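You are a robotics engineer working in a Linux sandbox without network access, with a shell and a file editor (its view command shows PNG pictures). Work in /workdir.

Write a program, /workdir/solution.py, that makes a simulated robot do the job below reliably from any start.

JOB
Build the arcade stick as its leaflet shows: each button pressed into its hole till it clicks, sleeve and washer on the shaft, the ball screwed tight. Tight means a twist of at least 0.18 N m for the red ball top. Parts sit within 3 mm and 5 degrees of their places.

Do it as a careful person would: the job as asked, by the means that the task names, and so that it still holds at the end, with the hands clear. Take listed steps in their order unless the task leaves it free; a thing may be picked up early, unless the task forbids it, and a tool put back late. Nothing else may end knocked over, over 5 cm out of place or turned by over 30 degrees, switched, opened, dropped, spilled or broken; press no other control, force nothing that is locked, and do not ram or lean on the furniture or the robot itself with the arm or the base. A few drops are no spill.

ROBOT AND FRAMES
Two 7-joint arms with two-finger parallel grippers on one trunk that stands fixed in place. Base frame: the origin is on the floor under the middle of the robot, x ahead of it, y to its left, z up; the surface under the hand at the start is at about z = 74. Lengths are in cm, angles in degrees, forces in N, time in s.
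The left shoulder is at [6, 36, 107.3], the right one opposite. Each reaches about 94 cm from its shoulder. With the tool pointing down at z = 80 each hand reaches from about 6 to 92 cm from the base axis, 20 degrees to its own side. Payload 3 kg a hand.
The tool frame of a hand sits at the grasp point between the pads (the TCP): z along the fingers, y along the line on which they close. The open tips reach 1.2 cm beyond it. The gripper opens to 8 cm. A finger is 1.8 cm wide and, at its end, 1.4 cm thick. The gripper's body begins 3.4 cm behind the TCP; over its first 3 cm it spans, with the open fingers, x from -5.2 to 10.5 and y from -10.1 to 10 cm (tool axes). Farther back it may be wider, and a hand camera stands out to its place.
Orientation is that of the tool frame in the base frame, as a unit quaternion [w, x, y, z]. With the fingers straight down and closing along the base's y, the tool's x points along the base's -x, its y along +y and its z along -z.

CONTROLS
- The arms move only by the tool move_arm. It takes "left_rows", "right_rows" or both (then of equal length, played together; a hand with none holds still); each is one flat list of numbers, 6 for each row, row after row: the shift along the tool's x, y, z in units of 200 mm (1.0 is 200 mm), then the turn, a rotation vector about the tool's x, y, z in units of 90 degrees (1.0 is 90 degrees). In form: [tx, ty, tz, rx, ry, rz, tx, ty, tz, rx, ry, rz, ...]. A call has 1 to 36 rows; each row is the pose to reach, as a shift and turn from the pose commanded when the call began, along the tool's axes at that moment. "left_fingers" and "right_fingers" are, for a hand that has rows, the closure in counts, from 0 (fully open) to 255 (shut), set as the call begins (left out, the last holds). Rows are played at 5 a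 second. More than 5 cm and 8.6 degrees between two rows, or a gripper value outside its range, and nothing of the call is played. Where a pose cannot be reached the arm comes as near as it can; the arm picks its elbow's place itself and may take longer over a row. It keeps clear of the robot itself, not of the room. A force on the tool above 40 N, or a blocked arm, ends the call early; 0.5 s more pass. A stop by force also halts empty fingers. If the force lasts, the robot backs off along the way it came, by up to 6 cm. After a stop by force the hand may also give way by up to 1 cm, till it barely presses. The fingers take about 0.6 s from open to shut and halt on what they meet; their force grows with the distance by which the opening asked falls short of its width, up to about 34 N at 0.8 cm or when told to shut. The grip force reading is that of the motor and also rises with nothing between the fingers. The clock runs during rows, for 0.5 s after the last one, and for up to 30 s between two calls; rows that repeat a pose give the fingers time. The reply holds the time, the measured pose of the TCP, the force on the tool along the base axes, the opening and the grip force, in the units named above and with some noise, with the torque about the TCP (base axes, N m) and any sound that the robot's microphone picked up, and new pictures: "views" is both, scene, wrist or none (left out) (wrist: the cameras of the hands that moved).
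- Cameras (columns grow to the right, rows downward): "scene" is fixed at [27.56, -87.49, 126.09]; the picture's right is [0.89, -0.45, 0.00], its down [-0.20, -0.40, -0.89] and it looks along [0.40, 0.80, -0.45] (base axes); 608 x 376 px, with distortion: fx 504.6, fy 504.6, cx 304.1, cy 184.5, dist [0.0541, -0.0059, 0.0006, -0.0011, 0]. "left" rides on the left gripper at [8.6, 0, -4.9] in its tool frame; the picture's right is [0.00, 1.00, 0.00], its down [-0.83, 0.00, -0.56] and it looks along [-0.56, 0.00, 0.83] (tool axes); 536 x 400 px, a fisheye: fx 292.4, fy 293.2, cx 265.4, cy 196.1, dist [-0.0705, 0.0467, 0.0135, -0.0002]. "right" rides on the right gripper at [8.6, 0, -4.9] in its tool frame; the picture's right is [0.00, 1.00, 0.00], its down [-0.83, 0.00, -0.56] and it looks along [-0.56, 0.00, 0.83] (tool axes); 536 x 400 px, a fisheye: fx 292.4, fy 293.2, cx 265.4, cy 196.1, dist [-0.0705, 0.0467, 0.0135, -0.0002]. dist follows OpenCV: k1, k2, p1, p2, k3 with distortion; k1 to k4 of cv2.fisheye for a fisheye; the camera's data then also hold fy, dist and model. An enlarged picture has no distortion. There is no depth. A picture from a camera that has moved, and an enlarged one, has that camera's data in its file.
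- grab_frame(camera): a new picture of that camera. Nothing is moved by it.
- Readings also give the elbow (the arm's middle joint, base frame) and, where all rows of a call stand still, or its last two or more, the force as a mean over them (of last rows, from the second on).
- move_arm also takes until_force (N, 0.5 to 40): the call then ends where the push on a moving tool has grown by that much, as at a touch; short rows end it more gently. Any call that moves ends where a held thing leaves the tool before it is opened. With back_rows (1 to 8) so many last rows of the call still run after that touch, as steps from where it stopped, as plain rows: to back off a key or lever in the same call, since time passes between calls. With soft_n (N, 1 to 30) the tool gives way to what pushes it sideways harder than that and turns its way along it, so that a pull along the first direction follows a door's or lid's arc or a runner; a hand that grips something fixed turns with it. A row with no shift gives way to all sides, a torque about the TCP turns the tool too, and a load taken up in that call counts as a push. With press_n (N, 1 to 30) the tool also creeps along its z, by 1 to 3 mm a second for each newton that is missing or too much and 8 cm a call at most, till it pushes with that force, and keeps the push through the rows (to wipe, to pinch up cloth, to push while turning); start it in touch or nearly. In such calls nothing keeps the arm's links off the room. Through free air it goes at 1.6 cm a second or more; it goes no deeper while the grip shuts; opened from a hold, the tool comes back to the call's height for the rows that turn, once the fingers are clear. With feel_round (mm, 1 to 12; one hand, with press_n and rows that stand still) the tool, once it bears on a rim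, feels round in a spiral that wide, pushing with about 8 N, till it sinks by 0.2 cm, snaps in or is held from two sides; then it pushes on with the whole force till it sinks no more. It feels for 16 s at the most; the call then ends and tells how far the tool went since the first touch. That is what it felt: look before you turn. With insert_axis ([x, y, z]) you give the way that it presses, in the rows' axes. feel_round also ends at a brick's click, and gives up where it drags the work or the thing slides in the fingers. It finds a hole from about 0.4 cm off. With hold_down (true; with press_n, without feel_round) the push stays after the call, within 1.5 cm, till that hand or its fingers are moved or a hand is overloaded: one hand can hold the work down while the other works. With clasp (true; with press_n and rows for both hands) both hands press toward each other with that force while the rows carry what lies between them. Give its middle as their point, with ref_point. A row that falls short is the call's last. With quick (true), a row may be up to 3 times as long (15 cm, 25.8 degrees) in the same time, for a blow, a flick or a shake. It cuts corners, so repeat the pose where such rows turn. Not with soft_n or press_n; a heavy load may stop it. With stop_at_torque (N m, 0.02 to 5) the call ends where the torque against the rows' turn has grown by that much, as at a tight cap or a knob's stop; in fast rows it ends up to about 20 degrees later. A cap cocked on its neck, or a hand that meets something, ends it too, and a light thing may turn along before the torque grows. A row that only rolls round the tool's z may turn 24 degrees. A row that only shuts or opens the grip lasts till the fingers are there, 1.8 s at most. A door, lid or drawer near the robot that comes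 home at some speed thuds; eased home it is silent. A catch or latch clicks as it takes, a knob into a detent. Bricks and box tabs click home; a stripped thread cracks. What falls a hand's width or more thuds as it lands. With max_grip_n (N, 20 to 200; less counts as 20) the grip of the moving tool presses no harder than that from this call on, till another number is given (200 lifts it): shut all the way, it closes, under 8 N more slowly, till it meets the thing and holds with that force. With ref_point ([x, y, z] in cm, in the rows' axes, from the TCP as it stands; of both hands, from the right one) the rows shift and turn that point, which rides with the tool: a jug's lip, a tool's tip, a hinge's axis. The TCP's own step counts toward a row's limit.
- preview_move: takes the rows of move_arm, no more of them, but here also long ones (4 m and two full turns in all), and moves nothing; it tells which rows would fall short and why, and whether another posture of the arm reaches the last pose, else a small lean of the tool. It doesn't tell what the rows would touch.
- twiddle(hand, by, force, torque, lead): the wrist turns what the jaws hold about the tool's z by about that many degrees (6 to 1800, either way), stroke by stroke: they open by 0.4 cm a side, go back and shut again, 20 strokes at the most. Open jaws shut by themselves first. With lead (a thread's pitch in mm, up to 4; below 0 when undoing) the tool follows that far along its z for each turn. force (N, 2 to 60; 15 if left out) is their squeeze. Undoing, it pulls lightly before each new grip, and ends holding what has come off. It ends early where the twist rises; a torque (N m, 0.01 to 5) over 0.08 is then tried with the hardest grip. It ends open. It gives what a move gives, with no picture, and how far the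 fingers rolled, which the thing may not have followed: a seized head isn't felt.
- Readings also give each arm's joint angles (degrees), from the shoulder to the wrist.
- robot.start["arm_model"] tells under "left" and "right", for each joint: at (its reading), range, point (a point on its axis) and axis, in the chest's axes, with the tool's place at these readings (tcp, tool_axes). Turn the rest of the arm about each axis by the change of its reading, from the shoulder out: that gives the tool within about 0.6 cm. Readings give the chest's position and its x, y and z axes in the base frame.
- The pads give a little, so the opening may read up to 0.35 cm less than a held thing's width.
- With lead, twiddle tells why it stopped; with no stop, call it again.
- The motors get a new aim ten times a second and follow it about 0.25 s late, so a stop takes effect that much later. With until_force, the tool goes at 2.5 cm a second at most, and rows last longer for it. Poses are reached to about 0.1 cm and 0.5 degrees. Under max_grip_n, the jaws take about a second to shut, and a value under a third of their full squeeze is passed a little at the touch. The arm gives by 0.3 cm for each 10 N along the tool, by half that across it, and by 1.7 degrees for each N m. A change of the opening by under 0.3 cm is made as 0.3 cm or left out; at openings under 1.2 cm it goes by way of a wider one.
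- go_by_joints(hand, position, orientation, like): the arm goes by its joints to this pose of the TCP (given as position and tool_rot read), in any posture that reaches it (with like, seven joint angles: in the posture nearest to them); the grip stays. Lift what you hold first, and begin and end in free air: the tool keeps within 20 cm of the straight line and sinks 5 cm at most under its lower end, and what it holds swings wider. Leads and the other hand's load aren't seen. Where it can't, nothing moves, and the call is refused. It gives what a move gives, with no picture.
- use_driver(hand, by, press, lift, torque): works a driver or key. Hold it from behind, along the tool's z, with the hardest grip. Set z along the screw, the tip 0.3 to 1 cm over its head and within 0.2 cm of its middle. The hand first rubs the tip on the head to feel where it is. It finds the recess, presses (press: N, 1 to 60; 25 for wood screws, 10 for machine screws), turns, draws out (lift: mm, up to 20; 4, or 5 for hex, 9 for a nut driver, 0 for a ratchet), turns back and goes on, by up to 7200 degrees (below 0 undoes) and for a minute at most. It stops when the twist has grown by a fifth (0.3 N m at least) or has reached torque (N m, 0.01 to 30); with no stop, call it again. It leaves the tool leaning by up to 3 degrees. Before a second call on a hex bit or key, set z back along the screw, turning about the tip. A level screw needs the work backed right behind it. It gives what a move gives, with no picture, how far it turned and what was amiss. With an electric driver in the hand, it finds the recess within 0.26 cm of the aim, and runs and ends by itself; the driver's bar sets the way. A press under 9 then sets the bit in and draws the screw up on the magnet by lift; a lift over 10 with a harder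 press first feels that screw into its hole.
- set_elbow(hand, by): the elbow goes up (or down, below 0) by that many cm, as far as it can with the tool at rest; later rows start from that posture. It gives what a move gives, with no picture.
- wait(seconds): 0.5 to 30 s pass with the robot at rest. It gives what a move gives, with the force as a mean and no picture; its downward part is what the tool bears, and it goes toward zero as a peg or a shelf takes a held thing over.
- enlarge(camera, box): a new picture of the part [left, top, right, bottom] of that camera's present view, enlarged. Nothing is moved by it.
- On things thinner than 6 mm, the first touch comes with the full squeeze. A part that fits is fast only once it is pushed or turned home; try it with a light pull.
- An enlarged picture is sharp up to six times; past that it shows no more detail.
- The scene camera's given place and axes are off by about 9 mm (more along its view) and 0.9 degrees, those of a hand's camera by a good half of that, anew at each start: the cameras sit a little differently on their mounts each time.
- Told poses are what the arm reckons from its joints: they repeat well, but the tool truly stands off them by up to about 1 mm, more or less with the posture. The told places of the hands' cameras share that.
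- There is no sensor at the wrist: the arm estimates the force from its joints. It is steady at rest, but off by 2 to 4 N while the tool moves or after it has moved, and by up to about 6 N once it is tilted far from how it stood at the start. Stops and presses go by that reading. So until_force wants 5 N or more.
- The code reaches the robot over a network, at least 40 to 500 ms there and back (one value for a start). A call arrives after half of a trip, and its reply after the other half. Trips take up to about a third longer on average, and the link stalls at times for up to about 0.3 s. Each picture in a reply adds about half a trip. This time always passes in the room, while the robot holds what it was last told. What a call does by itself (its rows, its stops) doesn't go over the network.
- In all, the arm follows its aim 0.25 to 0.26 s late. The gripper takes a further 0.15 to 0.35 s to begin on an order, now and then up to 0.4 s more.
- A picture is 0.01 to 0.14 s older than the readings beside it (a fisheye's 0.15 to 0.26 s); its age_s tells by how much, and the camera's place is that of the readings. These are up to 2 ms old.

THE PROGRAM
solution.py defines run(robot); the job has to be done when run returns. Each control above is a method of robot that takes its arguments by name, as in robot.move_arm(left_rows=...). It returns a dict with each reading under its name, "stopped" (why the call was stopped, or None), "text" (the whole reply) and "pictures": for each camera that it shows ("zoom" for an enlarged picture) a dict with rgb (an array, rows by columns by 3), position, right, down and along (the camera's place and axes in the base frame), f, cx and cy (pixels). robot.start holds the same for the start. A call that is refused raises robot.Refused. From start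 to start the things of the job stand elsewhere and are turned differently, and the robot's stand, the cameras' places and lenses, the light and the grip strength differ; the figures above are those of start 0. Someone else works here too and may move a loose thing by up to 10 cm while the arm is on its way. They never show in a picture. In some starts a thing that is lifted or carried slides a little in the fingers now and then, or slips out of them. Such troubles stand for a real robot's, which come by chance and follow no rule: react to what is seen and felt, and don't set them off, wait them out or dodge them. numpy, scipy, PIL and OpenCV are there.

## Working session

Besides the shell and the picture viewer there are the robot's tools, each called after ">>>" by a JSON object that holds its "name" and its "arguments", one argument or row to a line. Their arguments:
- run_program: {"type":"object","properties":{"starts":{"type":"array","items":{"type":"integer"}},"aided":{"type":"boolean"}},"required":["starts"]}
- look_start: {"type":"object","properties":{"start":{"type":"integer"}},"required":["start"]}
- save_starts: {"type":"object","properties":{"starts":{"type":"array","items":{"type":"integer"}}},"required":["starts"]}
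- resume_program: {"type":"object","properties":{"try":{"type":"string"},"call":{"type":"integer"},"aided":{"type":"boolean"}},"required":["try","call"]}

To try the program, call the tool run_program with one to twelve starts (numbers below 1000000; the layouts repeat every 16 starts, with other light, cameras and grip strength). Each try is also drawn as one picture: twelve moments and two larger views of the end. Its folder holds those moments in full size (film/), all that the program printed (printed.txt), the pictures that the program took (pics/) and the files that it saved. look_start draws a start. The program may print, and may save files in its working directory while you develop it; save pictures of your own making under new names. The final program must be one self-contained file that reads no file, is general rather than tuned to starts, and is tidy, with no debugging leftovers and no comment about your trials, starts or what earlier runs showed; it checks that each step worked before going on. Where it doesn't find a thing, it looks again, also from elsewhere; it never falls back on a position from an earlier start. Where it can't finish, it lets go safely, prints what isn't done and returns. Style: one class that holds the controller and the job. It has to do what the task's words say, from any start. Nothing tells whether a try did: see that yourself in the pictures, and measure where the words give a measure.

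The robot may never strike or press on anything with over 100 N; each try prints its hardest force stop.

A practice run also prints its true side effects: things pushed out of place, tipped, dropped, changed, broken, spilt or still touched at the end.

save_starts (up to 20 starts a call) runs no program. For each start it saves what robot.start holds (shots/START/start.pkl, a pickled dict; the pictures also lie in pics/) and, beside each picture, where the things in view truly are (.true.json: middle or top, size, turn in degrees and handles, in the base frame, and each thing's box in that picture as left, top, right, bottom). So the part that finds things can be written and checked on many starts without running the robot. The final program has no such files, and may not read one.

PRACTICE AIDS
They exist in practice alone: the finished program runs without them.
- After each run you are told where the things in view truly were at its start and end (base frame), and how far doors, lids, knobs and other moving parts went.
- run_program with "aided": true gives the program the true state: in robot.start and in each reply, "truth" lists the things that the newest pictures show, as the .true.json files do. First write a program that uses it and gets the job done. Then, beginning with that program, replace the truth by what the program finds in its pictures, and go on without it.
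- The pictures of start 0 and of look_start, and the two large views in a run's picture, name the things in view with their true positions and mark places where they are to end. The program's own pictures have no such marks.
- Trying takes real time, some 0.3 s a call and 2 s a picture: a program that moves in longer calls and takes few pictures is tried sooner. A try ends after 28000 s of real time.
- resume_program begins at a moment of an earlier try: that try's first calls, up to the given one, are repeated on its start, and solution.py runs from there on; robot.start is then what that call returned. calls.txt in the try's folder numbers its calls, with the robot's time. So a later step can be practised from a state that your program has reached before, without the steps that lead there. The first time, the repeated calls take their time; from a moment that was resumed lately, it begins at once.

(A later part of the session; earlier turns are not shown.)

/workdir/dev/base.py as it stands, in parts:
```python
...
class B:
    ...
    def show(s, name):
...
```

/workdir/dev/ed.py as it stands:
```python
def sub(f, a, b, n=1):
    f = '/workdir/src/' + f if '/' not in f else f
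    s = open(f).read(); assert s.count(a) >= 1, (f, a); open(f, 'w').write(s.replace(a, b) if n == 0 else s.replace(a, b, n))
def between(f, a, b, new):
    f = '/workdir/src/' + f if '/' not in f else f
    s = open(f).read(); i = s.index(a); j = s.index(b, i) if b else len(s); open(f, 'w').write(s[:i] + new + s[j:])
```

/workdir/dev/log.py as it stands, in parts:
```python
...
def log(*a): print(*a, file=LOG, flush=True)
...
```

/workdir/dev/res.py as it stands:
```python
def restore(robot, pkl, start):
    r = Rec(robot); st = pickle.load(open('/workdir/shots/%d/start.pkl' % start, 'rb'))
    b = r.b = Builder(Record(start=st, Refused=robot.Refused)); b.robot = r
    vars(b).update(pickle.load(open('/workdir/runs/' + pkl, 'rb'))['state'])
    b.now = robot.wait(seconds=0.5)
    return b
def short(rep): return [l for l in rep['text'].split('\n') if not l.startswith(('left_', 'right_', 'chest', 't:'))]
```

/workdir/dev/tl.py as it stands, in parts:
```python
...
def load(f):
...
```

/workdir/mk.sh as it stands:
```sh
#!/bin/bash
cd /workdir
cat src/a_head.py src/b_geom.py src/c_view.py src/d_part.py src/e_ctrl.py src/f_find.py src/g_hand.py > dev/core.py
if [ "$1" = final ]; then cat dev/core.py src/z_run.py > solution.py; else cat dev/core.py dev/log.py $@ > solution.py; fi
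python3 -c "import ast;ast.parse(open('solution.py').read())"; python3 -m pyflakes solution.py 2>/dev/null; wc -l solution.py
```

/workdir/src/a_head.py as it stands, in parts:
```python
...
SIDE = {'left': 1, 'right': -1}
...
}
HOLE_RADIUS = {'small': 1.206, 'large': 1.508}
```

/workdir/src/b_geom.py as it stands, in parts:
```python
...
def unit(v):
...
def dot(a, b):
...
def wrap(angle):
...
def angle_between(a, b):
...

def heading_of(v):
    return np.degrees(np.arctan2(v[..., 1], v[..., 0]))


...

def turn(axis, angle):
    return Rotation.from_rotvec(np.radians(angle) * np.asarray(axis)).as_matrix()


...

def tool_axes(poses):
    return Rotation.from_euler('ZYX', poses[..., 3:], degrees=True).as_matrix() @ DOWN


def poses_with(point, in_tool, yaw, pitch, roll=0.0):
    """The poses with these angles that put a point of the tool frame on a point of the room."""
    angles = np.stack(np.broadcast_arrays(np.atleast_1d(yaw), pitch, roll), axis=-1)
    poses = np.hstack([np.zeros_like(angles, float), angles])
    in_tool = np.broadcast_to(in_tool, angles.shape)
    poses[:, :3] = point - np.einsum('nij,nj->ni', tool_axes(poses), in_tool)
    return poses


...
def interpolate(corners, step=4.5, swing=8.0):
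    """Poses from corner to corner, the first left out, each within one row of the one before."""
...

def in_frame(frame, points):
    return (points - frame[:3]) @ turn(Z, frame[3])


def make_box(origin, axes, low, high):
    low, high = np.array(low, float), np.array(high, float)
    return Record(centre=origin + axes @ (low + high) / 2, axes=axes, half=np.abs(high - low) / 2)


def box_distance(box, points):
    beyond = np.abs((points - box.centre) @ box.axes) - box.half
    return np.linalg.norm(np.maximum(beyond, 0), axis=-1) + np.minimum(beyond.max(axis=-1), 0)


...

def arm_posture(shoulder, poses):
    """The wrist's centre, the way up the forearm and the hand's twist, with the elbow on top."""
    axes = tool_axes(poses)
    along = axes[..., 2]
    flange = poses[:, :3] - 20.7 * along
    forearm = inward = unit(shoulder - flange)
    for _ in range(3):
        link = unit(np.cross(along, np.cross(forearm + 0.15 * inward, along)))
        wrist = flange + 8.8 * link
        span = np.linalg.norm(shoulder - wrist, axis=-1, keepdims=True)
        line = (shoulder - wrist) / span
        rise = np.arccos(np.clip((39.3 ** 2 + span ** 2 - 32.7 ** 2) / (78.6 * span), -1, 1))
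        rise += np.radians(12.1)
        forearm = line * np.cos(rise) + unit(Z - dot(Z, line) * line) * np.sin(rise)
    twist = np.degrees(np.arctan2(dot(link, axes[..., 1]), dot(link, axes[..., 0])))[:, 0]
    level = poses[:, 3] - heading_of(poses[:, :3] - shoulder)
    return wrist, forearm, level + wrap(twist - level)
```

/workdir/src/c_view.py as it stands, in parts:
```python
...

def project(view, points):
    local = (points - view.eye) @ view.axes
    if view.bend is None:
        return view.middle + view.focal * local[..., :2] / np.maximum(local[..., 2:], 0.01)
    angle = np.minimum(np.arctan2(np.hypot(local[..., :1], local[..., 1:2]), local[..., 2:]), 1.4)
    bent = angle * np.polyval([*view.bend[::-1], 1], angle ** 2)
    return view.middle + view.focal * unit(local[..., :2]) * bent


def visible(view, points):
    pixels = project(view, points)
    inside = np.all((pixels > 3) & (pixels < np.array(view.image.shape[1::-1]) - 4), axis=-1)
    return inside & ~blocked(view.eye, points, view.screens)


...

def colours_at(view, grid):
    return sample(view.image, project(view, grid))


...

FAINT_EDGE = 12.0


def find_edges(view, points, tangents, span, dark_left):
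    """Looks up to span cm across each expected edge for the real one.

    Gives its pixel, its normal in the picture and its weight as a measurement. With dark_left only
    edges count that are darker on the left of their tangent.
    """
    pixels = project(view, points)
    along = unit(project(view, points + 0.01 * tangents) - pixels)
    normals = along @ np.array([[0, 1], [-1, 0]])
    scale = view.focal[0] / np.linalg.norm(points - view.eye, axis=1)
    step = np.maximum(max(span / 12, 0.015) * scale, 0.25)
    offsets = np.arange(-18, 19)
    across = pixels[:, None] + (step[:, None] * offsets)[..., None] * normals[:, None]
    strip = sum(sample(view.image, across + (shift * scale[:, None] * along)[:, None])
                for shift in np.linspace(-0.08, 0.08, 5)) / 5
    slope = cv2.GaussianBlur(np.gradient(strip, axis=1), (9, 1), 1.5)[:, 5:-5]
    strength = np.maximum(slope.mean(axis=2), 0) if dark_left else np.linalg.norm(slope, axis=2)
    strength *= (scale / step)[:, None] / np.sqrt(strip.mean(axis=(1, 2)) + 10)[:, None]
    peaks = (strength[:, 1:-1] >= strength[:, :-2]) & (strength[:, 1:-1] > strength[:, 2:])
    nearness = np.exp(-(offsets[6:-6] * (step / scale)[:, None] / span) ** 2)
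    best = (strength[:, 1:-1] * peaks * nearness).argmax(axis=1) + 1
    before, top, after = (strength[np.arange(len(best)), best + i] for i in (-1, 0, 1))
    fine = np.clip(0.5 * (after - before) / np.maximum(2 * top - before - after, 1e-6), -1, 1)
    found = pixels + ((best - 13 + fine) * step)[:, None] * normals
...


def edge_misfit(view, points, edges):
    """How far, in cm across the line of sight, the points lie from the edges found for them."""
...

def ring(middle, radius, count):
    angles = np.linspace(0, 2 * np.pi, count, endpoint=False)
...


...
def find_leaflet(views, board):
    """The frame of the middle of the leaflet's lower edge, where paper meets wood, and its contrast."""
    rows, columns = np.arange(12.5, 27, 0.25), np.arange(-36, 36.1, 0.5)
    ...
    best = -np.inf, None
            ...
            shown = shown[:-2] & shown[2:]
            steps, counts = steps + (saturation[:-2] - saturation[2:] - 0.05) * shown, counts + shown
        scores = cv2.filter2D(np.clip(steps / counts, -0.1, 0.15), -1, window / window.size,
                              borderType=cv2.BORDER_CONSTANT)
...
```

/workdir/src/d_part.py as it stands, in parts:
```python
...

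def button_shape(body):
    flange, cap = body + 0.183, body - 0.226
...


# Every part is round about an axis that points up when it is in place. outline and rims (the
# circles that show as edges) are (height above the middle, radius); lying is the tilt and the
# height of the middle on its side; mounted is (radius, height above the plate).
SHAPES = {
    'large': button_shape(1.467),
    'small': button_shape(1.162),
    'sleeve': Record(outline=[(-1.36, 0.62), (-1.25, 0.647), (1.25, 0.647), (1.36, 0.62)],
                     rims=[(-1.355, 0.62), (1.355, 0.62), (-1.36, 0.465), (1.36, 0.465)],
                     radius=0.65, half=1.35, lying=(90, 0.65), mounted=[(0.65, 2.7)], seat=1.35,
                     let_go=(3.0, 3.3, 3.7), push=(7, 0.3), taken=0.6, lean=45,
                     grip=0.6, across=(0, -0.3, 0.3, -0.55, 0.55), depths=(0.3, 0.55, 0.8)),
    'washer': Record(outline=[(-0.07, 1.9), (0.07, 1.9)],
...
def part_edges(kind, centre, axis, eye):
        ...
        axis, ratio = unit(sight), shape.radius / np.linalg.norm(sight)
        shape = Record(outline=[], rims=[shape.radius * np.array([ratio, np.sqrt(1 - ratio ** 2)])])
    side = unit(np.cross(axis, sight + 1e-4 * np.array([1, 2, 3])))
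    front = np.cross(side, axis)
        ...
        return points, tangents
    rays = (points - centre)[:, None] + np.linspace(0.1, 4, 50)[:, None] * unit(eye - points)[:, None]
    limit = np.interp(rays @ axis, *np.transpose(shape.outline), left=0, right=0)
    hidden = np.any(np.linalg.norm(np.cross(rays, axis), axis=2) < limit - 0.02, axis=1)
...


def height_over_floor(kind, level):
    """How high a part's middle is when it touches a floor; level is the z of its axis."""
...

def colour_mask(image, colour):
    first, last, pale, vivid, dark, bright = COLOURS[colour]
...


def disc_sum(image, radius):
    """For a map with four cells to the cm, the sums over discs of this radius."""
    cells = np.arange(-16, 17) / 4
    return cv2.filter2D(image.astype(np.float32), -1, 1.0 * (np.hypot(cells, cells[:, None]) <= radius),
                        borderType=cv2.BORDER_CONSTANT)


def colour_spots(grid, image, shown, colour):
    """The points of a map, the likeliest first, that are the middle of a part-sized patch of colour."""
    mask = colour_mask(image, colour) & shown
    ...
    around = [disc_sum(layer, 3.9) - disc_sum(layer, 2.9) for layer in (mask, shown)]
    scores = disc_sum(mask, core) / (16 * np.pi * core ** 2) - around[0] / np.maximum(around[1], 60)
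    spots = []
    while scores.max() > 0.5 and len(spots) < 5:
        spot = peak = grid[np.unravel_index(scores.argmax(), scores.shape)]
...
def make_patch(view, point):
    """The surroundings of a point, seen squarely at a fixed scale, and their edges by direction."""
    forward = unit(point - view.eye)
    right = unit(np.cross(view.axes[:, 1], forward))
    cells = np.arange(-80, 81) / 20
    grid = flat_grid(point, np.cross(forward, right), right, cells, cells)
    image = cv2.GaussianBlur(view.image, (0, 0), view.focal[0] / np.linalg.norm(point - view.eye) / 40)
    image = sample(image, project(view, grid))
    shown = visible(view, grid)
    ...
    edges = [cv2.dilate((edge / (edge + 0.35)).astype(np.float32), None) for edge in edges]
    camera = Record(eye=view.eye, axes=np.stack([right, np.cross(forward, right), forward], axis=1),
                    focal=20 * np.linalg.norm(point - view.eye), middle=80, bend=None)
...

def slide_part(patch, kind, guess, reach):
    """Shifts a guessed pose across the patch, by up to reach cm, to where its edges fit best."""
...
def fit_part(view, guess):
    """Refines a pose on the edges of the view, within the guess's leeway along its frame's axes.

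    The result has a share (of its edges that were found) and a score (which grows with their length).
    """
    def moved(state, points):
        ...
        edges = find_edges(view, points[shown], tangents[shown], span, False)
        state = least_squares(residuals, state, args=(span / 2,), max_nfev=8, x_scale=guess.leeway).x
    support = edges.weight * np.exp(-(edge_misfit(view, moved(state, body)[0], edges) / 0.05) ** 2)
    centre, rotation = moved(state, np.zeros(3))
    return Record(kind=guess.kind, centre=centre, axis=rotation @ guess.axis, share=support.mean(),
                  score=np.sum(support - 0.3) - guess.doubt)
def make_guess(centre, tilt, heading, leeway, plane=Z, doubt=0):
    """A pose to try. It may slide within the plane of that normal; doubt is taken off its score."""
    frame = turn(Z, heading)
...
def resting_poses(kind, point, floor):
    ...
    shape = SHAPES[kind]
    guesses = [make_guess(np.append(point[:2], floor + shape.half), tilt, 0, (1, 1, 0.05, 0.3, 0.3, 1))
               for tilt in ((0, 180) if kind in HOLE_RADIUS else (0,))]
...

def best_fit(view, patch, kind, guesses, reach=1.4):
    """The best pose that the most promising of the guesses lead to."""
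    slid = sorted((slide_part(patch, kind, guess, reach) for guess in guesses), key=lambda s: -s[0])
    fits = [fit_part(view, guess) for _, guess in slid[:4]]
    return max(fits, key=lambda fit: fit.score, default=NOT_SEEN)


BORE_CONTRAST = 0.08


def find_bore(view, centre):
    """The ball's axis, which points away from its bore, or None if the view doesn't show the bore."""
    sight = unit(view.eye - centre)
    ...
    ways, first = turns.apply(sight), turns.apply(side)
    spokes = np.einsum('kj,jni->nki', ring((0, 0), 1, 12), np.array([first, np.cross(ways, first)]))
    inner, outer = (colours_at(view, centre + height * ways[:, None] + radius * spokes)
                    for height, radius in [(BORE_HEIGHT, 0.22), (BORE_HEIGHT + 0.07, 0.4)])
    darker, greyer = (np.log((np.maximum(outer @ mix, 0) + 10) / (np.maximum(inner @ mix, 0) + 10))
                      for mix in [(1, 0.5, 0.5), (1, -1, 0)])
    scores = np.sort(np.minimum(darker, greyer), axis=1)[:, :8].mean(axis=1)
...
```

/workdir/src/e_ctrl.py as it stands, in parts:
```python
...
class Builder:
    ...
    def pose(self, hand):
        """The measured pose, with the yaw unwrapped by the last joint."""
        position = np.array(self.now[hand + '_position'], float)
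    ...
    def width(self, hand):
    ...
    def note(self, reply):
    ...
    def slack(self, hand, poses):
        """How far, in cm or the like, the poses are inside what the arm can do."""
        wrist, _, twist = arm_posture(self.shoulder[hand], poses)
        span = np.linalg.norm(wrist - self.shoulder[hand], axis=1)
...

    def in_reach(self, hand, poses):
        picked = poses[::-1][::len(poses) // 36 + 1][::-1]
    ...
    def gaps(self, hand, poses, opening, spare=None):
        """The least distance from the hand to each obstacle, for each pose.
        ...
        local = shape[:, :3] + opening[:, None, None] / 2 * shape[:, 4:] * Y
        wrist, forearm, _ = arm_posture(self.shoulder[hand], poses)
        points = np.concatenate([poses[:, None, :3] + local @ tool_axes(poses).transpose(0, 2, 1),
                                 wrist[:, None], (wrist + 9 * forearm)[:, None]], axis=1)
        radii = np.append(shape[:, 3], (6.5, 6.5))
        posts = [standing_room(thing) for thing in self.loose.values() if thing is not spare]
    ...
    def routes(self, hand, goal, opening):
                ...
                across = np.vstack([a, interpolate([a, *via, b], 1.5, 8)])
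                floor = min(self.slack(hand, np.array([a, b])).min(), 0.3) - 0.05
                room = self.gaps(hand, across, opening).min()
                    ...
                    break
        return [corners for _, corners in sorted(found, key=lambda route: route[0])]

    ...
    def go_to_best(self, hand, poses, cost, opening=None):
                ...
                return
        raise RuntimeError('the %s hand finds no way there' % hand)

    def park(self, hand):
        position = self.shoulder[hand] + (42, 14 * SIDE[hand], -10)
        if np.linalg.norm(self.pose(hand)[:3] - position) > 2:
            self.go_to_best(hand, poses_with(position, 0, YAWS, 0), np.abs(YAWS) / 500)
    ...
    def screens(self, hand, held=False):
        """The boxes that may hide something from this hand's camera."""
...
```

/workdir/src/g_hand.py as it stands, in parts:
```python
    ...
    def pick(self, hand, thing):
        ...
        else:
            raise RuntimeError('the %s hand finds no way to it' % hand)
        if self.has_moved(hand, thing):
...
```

```bash
cd /workdir && cp -r src dev/src_024 && python3 - <<'E'
exec(open('dev/ed.py').read())
between('b_geom.py','def arm_posture',None,'''def arm_posture(shoulder, poses):
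    """How the arm stands, elbow on top, at these poses of its tool.

    Gives the wrist's centre, the way up the forearm, the forearm's roll and the hand's twist.
    """
    axes = tool_axes(poses)
    along = axes[..., 2]
    flange = poses[:, :3] - 20.7 * along
    forearm = inward = unit(shoulder - flange)
    for _ in range(3):
        link = unit(np.cross(along, np.cross(forearm + 0.15 * inward, along)))
        wrist = flange + 8.8 * link
        span = np.linalg.norm(shoulder - wrist, axis=-1, keepdims=True)
        line = (shoulder - wrist) / span
        rise = np.arccos(np.clip((39.3 ** 2 + span ** 2 - 32.7 ** 2) / (78.6 * span), -1, 1))
        rise += np.radians(12.1)
        forearm = line * np.cos(rise) + unit(Z - dot(Z, line) * line) * np.sin(rise)
    twist = np.degrees(np.arctan2(dot(link, axes[..., 1]), dot(link, axes[..., 0])))[:, 0]
    level = poses[:, 3] - heading_of(poses[:, :3] - shoulder)
    return Record(wrist=wrist, forearm=forearm, twist=level + wrap(twist - level),
                  roll=angle_between(np.cross(along, link), np.cross(line, Z)))


''')
sub('e_ctrl.py','''        """The measured pose, with the yaw unwrapped by the last joint."""''','''        """The measured pose, with the yaw unwrapped by the joints of the wrist."""''')
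sub('e_ctrl.py','''        about = heading_of(position - self.shoulder[hand]) \\
            + SIDE[hand] * self.now[hand + '_joint angles'][6]
''','''        roll, bend, twist = self.now[hand + '_joint angles'][4:]
        about = heading_of(position - self.shoulder[hand])
        about += SIDE[hand] * (twist + roll * np.cos(np.radians(bend)))
''')
between('e_ctrl.py','''        wrist, _, twist = arm_posture''','    def in_reach','''        arm = arm_posture(self.shoulder[hand], poses)
        span = np.linalg.norm(arm.wrist - self.shoulder[hand], axis=1)
        twist = arm.twist * SIDE[hand]
        return np.min([71.75 - span, (span - 33) / 2, (arm.wrist[:, 0] - 22) / 2,
                       (115 - arm.roll) / 10, (105 - twist) / 10, (twist + 195) / 10,
                       SIDE[hand] * poses[:, 1] + 24], axis=0)

''')
sub('e_ctrl.py','''        wrist, forearm, _ = arm_posture(self.shoulder[hand], poses)
        points = np.concatenate([poses[:, None, :3] + local @ tool_axes(poses).transpose(0, 2, 1),
                                 wrist[:, None], (wrist + 9 * forearm)[:, None]], axis=1)
''','''        arm = arm_posture(self.shoulder[hand], poses)
        points = np.concatenate([poses[:, None, :3] + local @ tool_axes(poses).transpose(0, 2, 1),
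                                 np.stack([arm.wrist, arm.wrist + 9 * arm.forearm], axis=1)], axis=1)
''')
between('e_ctrl.py','''                floor = min(self.slack(hand, np.array([a, b]))''','''        return [corners for''','''                slack = self.slack(hand, across)
                lack = max(np.clip(min(slack[0], slack[-1]) - 0.05, -0.3, 0.25) - slack.min(), 0)
                room = self.gaps(hand, across, opening).min()
                if room > 0.4:
                    corners = [start, a, a, *via, b, b, goal]
                    cost = len(interpolate(corners)) + 40 * max(1.6 - room, 0)
                    found.append((cost + 100 * (lack > 0) + 30 * lack, corners))
                    if not lack:
                        break
''')
sub('e_ctrl.py','''        raise RuntimeError('the %s hand finds no way there' % hand)

    def park(self, hand):
        position = self.shoulder[hand] + (42, 14 * SIDE[hand], -10)
''','''        self.abandon_way(hand)

    def parking_place(self, hand):
        return self.shoulder[hand] + (42, 14 * SIDE[hand], -10)

    def abandon_way(self, hand):
        """Lifts a hand that finds no way, unwinds its arm by the joints, and fails the step."""
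        position = self.parking_place(hand)
        self.rise(hand, max(position[2] - self.pose(hand)[2], 0))
        self.note(self.robot.go_by_joints(hand=hand, position=position.tolist(),
                                          orientation=[0, 0, 1, 0],
                                          like=list(self.robot.start[hand + '_joint angles'])))
        raise RuntimeError('the %s hand finds no way there' % hand)

    def park(self, hand):
        position = self.parking_place(hand)
''')
sub('g_hand.py','''                return pose
        raise RuntimeError('the %s hand finds no way there' % hand)''','''                return pose
        self.abandon_way(hand)''')
sub('g_hand.py','''            raise RuntimeError('the %s hand finds no way to it' % hand)''','''            self.abandon_way(hand)''')
E
cat > dev/x.py <<'E'
def run(robot):
    b = restore(robot, '024_start34/p088_has_moved_z.pkl', 34)
    b.robot.start = pickle.load(open('/workdir/shots/34/start.pkl', 'rb'))
    print(b.pose('right'), b.now['right_joint angles'], b.now['right_elbow'])
    try: b.abandon_way('right')
    except Exception as e: print(repr(e))
    print(short(b.now)); print(b.pose('right'), b.now['right_joint angles'], b.width('right'))
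E
./mk.sh dev/res.py dev/x.py; ls runs/024_start34/p08*
```

```text
1747 solution.py
runs/024_start34/p080_identify_z.pkl
runs/024_start34/p081_has_moved_z.pkl
runs/024_start34/p082_track_case_w.pkl
runs/024_start34/p083_look_at_held_z.pkl
runs/024_start34/p084_scan_w.pkl
runs/024_start34/p085_identify_z.pkl
runs/024_start34/p086_scan_w.pkl
runs/024_start34/p087_identify_z.pkl
runs/024_start34/p088_has_moved_z.pkl
```

>>> {"name": "resume_program", "arguments": {
  "try": "024_start34",
  "call": 309,
  "aided": true
}}

```text
start 34: the program ran to its end; ended at 598 s after 3 calls; force stops 0; side effects: stick purple is still touched; picture: runs/025_start34/film.png
truly, at the start (base frame, cm): shaft sleeve middle [56.8, 9.6, 76.6], turned 95.0 degrees; red dust washer middle [66.5, 19.0, 76.5], turned -90.0 degrees; red arcade button middle [83.7, -34.3, 75.3], turned -89.0 degrees; yellow arcade button middle [68.2, -31.9, 76.5], turned -39.0 degrees; green arcade button middle [73.3, -45.1, 75.3], turned -38.0 degrees; blue arcade button middle [81.1, -40.9, 75.3], turned -164.0 degrees; orange arcade button middle [63.8, -46.4, 75.3], turned -9.0 degrees; purple arcade button middle [48.9, -39.4, 75.3], turned 127.0 degrees; white arcade button middle [50.1, 23.6, 75.3], turned -8.0 degrees; black arcade button middle [70.2, 13.3, 76.5], turned -117.0 degrees; red ball top middle [76.6, 26.8, 75.7], turned 121.0 degrees; arcade stick case middle [67.0, -9.0, 79.5], turned -90.0 degrees; arcade stick board middle [67.0, -9.0, 75.4], turned -90.0 degrees
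truly, at the end (base frame, cm): shaft sleeve middle [56.8, 9.6, 76.6], turned 95.0 degrees; red dust washer middle [66.5, 19.0, 76.5], turned -90.0 degrees; red arcade button middle [67.4, -10.2, 79.7], turned -89.0 degrees; yellow arcade button middle [68.8, -14.4, 79.7], turned -38.0 degrees; green arcade button middle [68.4, -18.8, 79.7], turned -67.0 degrees; blue arcade button middle [62.6, -9.6, 79.7], turned -169.0 degrees; orange arcade button middle [64.0, -13.8, 79.7], turned -108.0 degrees; purple arcade button middle [47.6, -50.0, 96.0], turned 122.0 degrees; white arcade button middle [73.8, -13.0, 79.7], turned -101.0 degrees; black arcade button middle [73.8, -17.5, 79.7], turned -117.0 degrees; red ball top middle [76.6, 26.8, 75.7], turned 121.0 degrees
[ 48.48 -39.37  79.54  -0.14 -35.02  -0.32] [73.2, 41.0, -61.4, 149.5, 143.7, 32.1, -112.6] [19.81, -15.4, 128.49]
RuntimeError('the right hand finds no way there')
[]
[ 48.01 -49.99  97.23   0.23  -0.23  -0.23] [-7.1, -9.9, -11.4, 145.8, -2.9, 43.7, -16.4] 2.81
```

```bash
cd /workdir && ./mk.sh final && awk 'length>100{print FILENAME":"FNR": "$0}' src/*.py | wc -l; python3 -c "import pycodestyle" 2>&1; python3 -c "import pyflakes" 2>&1; python3 - <<'E'
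import ast
t=ast.parse(open('/workdir/solution.py').read())
print([n.name for n in ast.walk(t) if isinstance(n,ast.FunctionDef) and not ast.get_docstring(n)])
E
```

```text
1674 solution.py
58
Traceback (most recent call last):
  File "<string>", line 1, in <module>
    import pycodestyle
ModuleNotFoundError: No module named 'pycodestyle'
Traceback (most recent call last):
  File "<string>", line 1, in <module>
    import pyflakes
ModuleNotFoundError: No module named 'pyflakes'
['unit', 'dot', 'wrap', 'angle_between', 'heading_of', 'turn', 'tool_axes', 'raised', 'in_frame', 'make_box', 'box_distance', 'project', 'visible', 'sample', 'colours_at', 'ring', 'button_shape', 'colour_mask', 'run', 'match', 'scene', 'misfits', 'residuals', 'moved', 'residuals', '__init__', 'width', 'note', 'rows', 'glide', 'rise', 'set_fingers', 'in_reach', 'parking_place', 'park', 'view_of', 'wide', 'find_case', 'measure_leaflet', 'hand_for_seat', 'pick', 'below', 'draw_off', 'set_down', 'back_off', 'build', 'at_height']
```

```bash
cd /workdir && cat > dev/tidy1.py <<'E'
exec(open('dev/ed.py').read())
def doc(f, head, text, ind=4):
    sub(f, head + '\n', head + '\n' + ' ' * ind + '"""' + text + '"""\n')
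g='b_geom.py'
doc(g,'def heading_of(v):','The direction of a vector as seen from above.')
doc(g,'def turn(axis, angle):','The matrix of a turn about a unit axis.')
doc(g,'def tool_axes(poses):',"The tool's x, y and z, as the columns of a matrix for each pose.")
doc(g,'def in_frame(frame, points):','The coordinates of points of the room in a level frame.')
doc(g,'def make_box(origin, axes, low, high):','The box between two opposite corners, which are given in the frame of origin and axes.')
doc(g,'def box_distance(box, points):','Distance from the surface of a box, below zero inside it.')
g='c_view.py'
doc(g,'def project(view, points):','The pixels (column, row) at which points of the room appear.')
doc(g,'def visible(view, points):',"Tells for each point whether it is in the picture and behind none of the view's screens.")
doc(g,'def colours_at(view, grid):','The image that the view gives of a grid of points of the room.')
doc(g,'def ring(middle, radius, count):','Points spread evenly round a circle, anticlockwise.')
sub(g,'''    """The frame of the middle of the leaflet's lower edge, where paper meets wood, and its contrast."""''',
 '''    """The contrast and the frame of the leaflet's lower edge, where paper meets wood."""''')
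sub(g,'''            steps, counts = steps + (saturation[:-2] - saturation[2:] - 0.05) * shown, counts + shown
''','''            steps = steps + (saturation[:-2] - saturation[2:] - 0.05) * shown
            counts = counts + shown
''')
sub(g,'''FAINT_EDGE = 12.0


def find_edges''','''def find_edges''')
g='d_part.py'
doc(g,'def button_shape(body):','The shape of a button whose body has this radius.')
between(g,'# Every part is round','SHAPES = {','''# Every part is round about an axis that points up when it is in place.
#   outline, rims  (height above the middle, radius) of its side, and of circles that show as edges
#   radius, half   its greatest radius and half its length
#   lying          the tilt, and the height of the middle, when it lies on its side
#   mounted, seat  in place: (radius, height above the plate) of its steps; the middle's height
#   let_go         the heights of the middle above the plate at which the fingers may let it go
#   push, taken    force and step to set it in with; how far it has to sink to count as taken
#   lean           how far the tool may lean as it sets the part in
#   grip           the height above the middle at which it is held
#   across, depths where that point may lie along the tool's x and z
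''')
sub(g,'''        shape = Record(outline=[], rims=[shape.radius * np.array([ratio, np.sqrt(1 - ratio ** 2)])])
''','''        horizon = shape.radius * np.array([ratio, np.sqrt(1 - ratio ** 2)])
        shape = Record(outline=[], rims=[horizon])
''')
sub(g,'''    rays = (points - centre)[:, None] + np.linspace(0.1, 4, 50)[:, None] * unit(eye - points)[:, None]
''','''    rays = np.linspace(0.1, 4, 50)[:, None] * unit(eye - points)[:, None]
    rays += (points - centre)[:, None]
''')
doc(g,'def colour_mask(image, colour):','Tells for each pixel whether it has the colour.')
between(g,'''    return cv2.filter2D(image.astype(np.float32), -1, 1.0 * (np''','def colour_spots','''    disc = 1.0 * (np.hypot(cells, cells[:, None]) <= radius)
    return cv2.filter2D(image.astype(np.float32), -1, disc, borderType=cv2.BORDER_CONSTANT)


''')
sub(g,'''"""The points of a map, the likeliest first, that are the middle of a part-sized patch of colour."""''','''"""The middles of the part-sized patches of a colour on a map, the likeliest first."""''')
sub(g,'''    scores = disc_sum(mask, core) / (16 * np.pi * core ** 2) - around[0] / np.maximum(around[1], 60)
''','''    scores = disc_sum(mask, core) / (16 * np.pi * core ** 2)
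    scores = scores - around[0] / np.maximum(around[1], 60)
''')
sub(g,'''    forward = unit(point - view.eye)
    right''','''    forward, distance = unit(point - view.eye), np.linalg.norm(point - view.eye)
    right''')
sub(g,'''    image = cv2.GaussianBlur(view.image, (0, 0), view.focal[0] / np.linalg.norm(point - view.eye) / 40)
''','''    image = cv2.GaussianBlur(view.image, (0, 0), view.focal[0] / distance / 40)
''')
between(g,'''    camera = Record(eye=view.eye, axes=np.stack([right''','def slide_part','''    camera = Record(eye=view.eye, focal=20 * distance, middle=80, bend=None,
                    axes=np.stack([right, np.cross(forward, right), forward], axis=1))
    edges = np.pad(np.where(shown, edges, 0.25), ((0, 0), (30, 30), (30, 30)))
    return Record(camera=camera, edges=edges)


''')
sub(g,'''    The result has a share (of its edges that were found) and a score (which grows with their length).''','''    The result has a share (of its edges that were found) and a score (growing with their length).''')
sub(g,'''        state = least_squares(residuals, state, args=(span / 2,), max_nfev=8, x_scale=guess.leeway).x
    support = edges.weight * np.exp(-(edge_misfit(view, moved(state, body)[0], edges) / 0.05) ** 2)
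''','''        state = least_squares(residuals, state, args=(span / 2,), max_nfev=8,
                              x_scale=guess.leeway).x
    support = edges.weight * np.exp(-(edge_misfit(view, moved(state, body)[0], edges) / 0.05) ** 2)
''')
sub(g,'''"""A pose to try. It may slide within the plane of that normal; doubt is taken off its score."""''','''"""A pose to try. It may slide in the plane of that normal; doubt is taken off its score."""''')
between(g,'''    guesses = [make_guess(np.append(point[:2], floor + shape.half)''','def best_fit','''    centre = np.append(point[:2], floor + shape.half)
    guesses = [make_guess(centre, tilt, 0, (1, 1, 0.05, 0.3, 0.3, 1))
               for tilt in ((0, 180) if kind in HOLE_RADIUS else (0,))]
    if shape.lying:
        tilt, height = shape.lying
        centre = np.append(point[:2], floor + height)
        guesses += [make_guess(centre, tilt, heading, (1, 1, 0.05, 1, 1, 15))
                    for heading in range(0, 180 if kind == 'sleeve' else 360, 15)]
    return guesses


def leaning_poses(kind, point, floor):
    """Guesses for a part that leans on something near the point, or is stuck in a hole."""
    tilts = {'ball': (), 'washer': (15, 35), 'sleeve': (20, 45, 70)}
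    guesses = []
    for tilt in tilts.get(kind, (20, 42, 64, 105, 130, 158)):
        centre = np.append(point[:2], floor + height_over_floor(kind, np.cos(np.radians(tilt))))
        guesses += [make_guess(centre, tilt, heading, (1, 1, 0.6, 15, 15, 15), doubt=8)
                    for heading in range(0, 360, 30)]
    return guesses


''')
sub(g,'''    slid = sorted((slide_part(patch, kind, guess, reach) for guess in guesses), key=lambda s: -s[0])
    fits = [fit_part(view, guess) for _, guess in slid[:4]]
''','''    slid = [slide_part(patch, kind, guess, reach) for guess in guesses]
    fits = [fit_part(view, guess) for _, guess in sorted(slid, key=lambda found: -found[0])[:4]]
''')
sub(g,'''BORE_CONTRAST = 0.08


def find_bore''','''def find_bore''')
sub(g,'''"""The ball's axis, which points away from its bore, or None if the view doesn't show the bore."""''','''"""The ball's axis, which points away from its bore, or None if the bore doesn't show."""''')
sub(g,'''    spokes = np.einsum('kj,jni->nki', ring((0, 0), 1, 12), np.array([first, np.cross(ways, first)]))
''','''    spokes = np.einsum('kj,jni->nki', ring((0, 0), 1, 12), [first, np.cross(ways, first)])
''')
sub(g,'''    darker, greyer = (np.log((np.maximum(outer @ mix, 0) + 10) / (np.maximum(inner @ mix, 0) + 10))
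''','''    darker, greyer = (np.log((np.maximum(outer @ mix, 0) + 10) / (np.maximum(inner @ mix, 0) + 10))
''')
sub('a_head.py','''HOLE_RADIUS = {'small': 1.206, 'large': 1.508}
''','''HOLE_RADIUS = {'small': 1.206, 'large': 1.508}

FAINT_EDGE = 12.0     # the strength of an edge that counts half as a measurement
BORE_CONTRAST = 0.08  # the least step from the ball's red to the grey of its bore

''')
E
python3 dev/tidy1.py; grep -n "patch\.\(image\|grid\|shown\)" src/*.py; awk 'length>100{print FILENAME":"FNR": "$0}' src/[a-d]*.py
```

```text
(no output)
```

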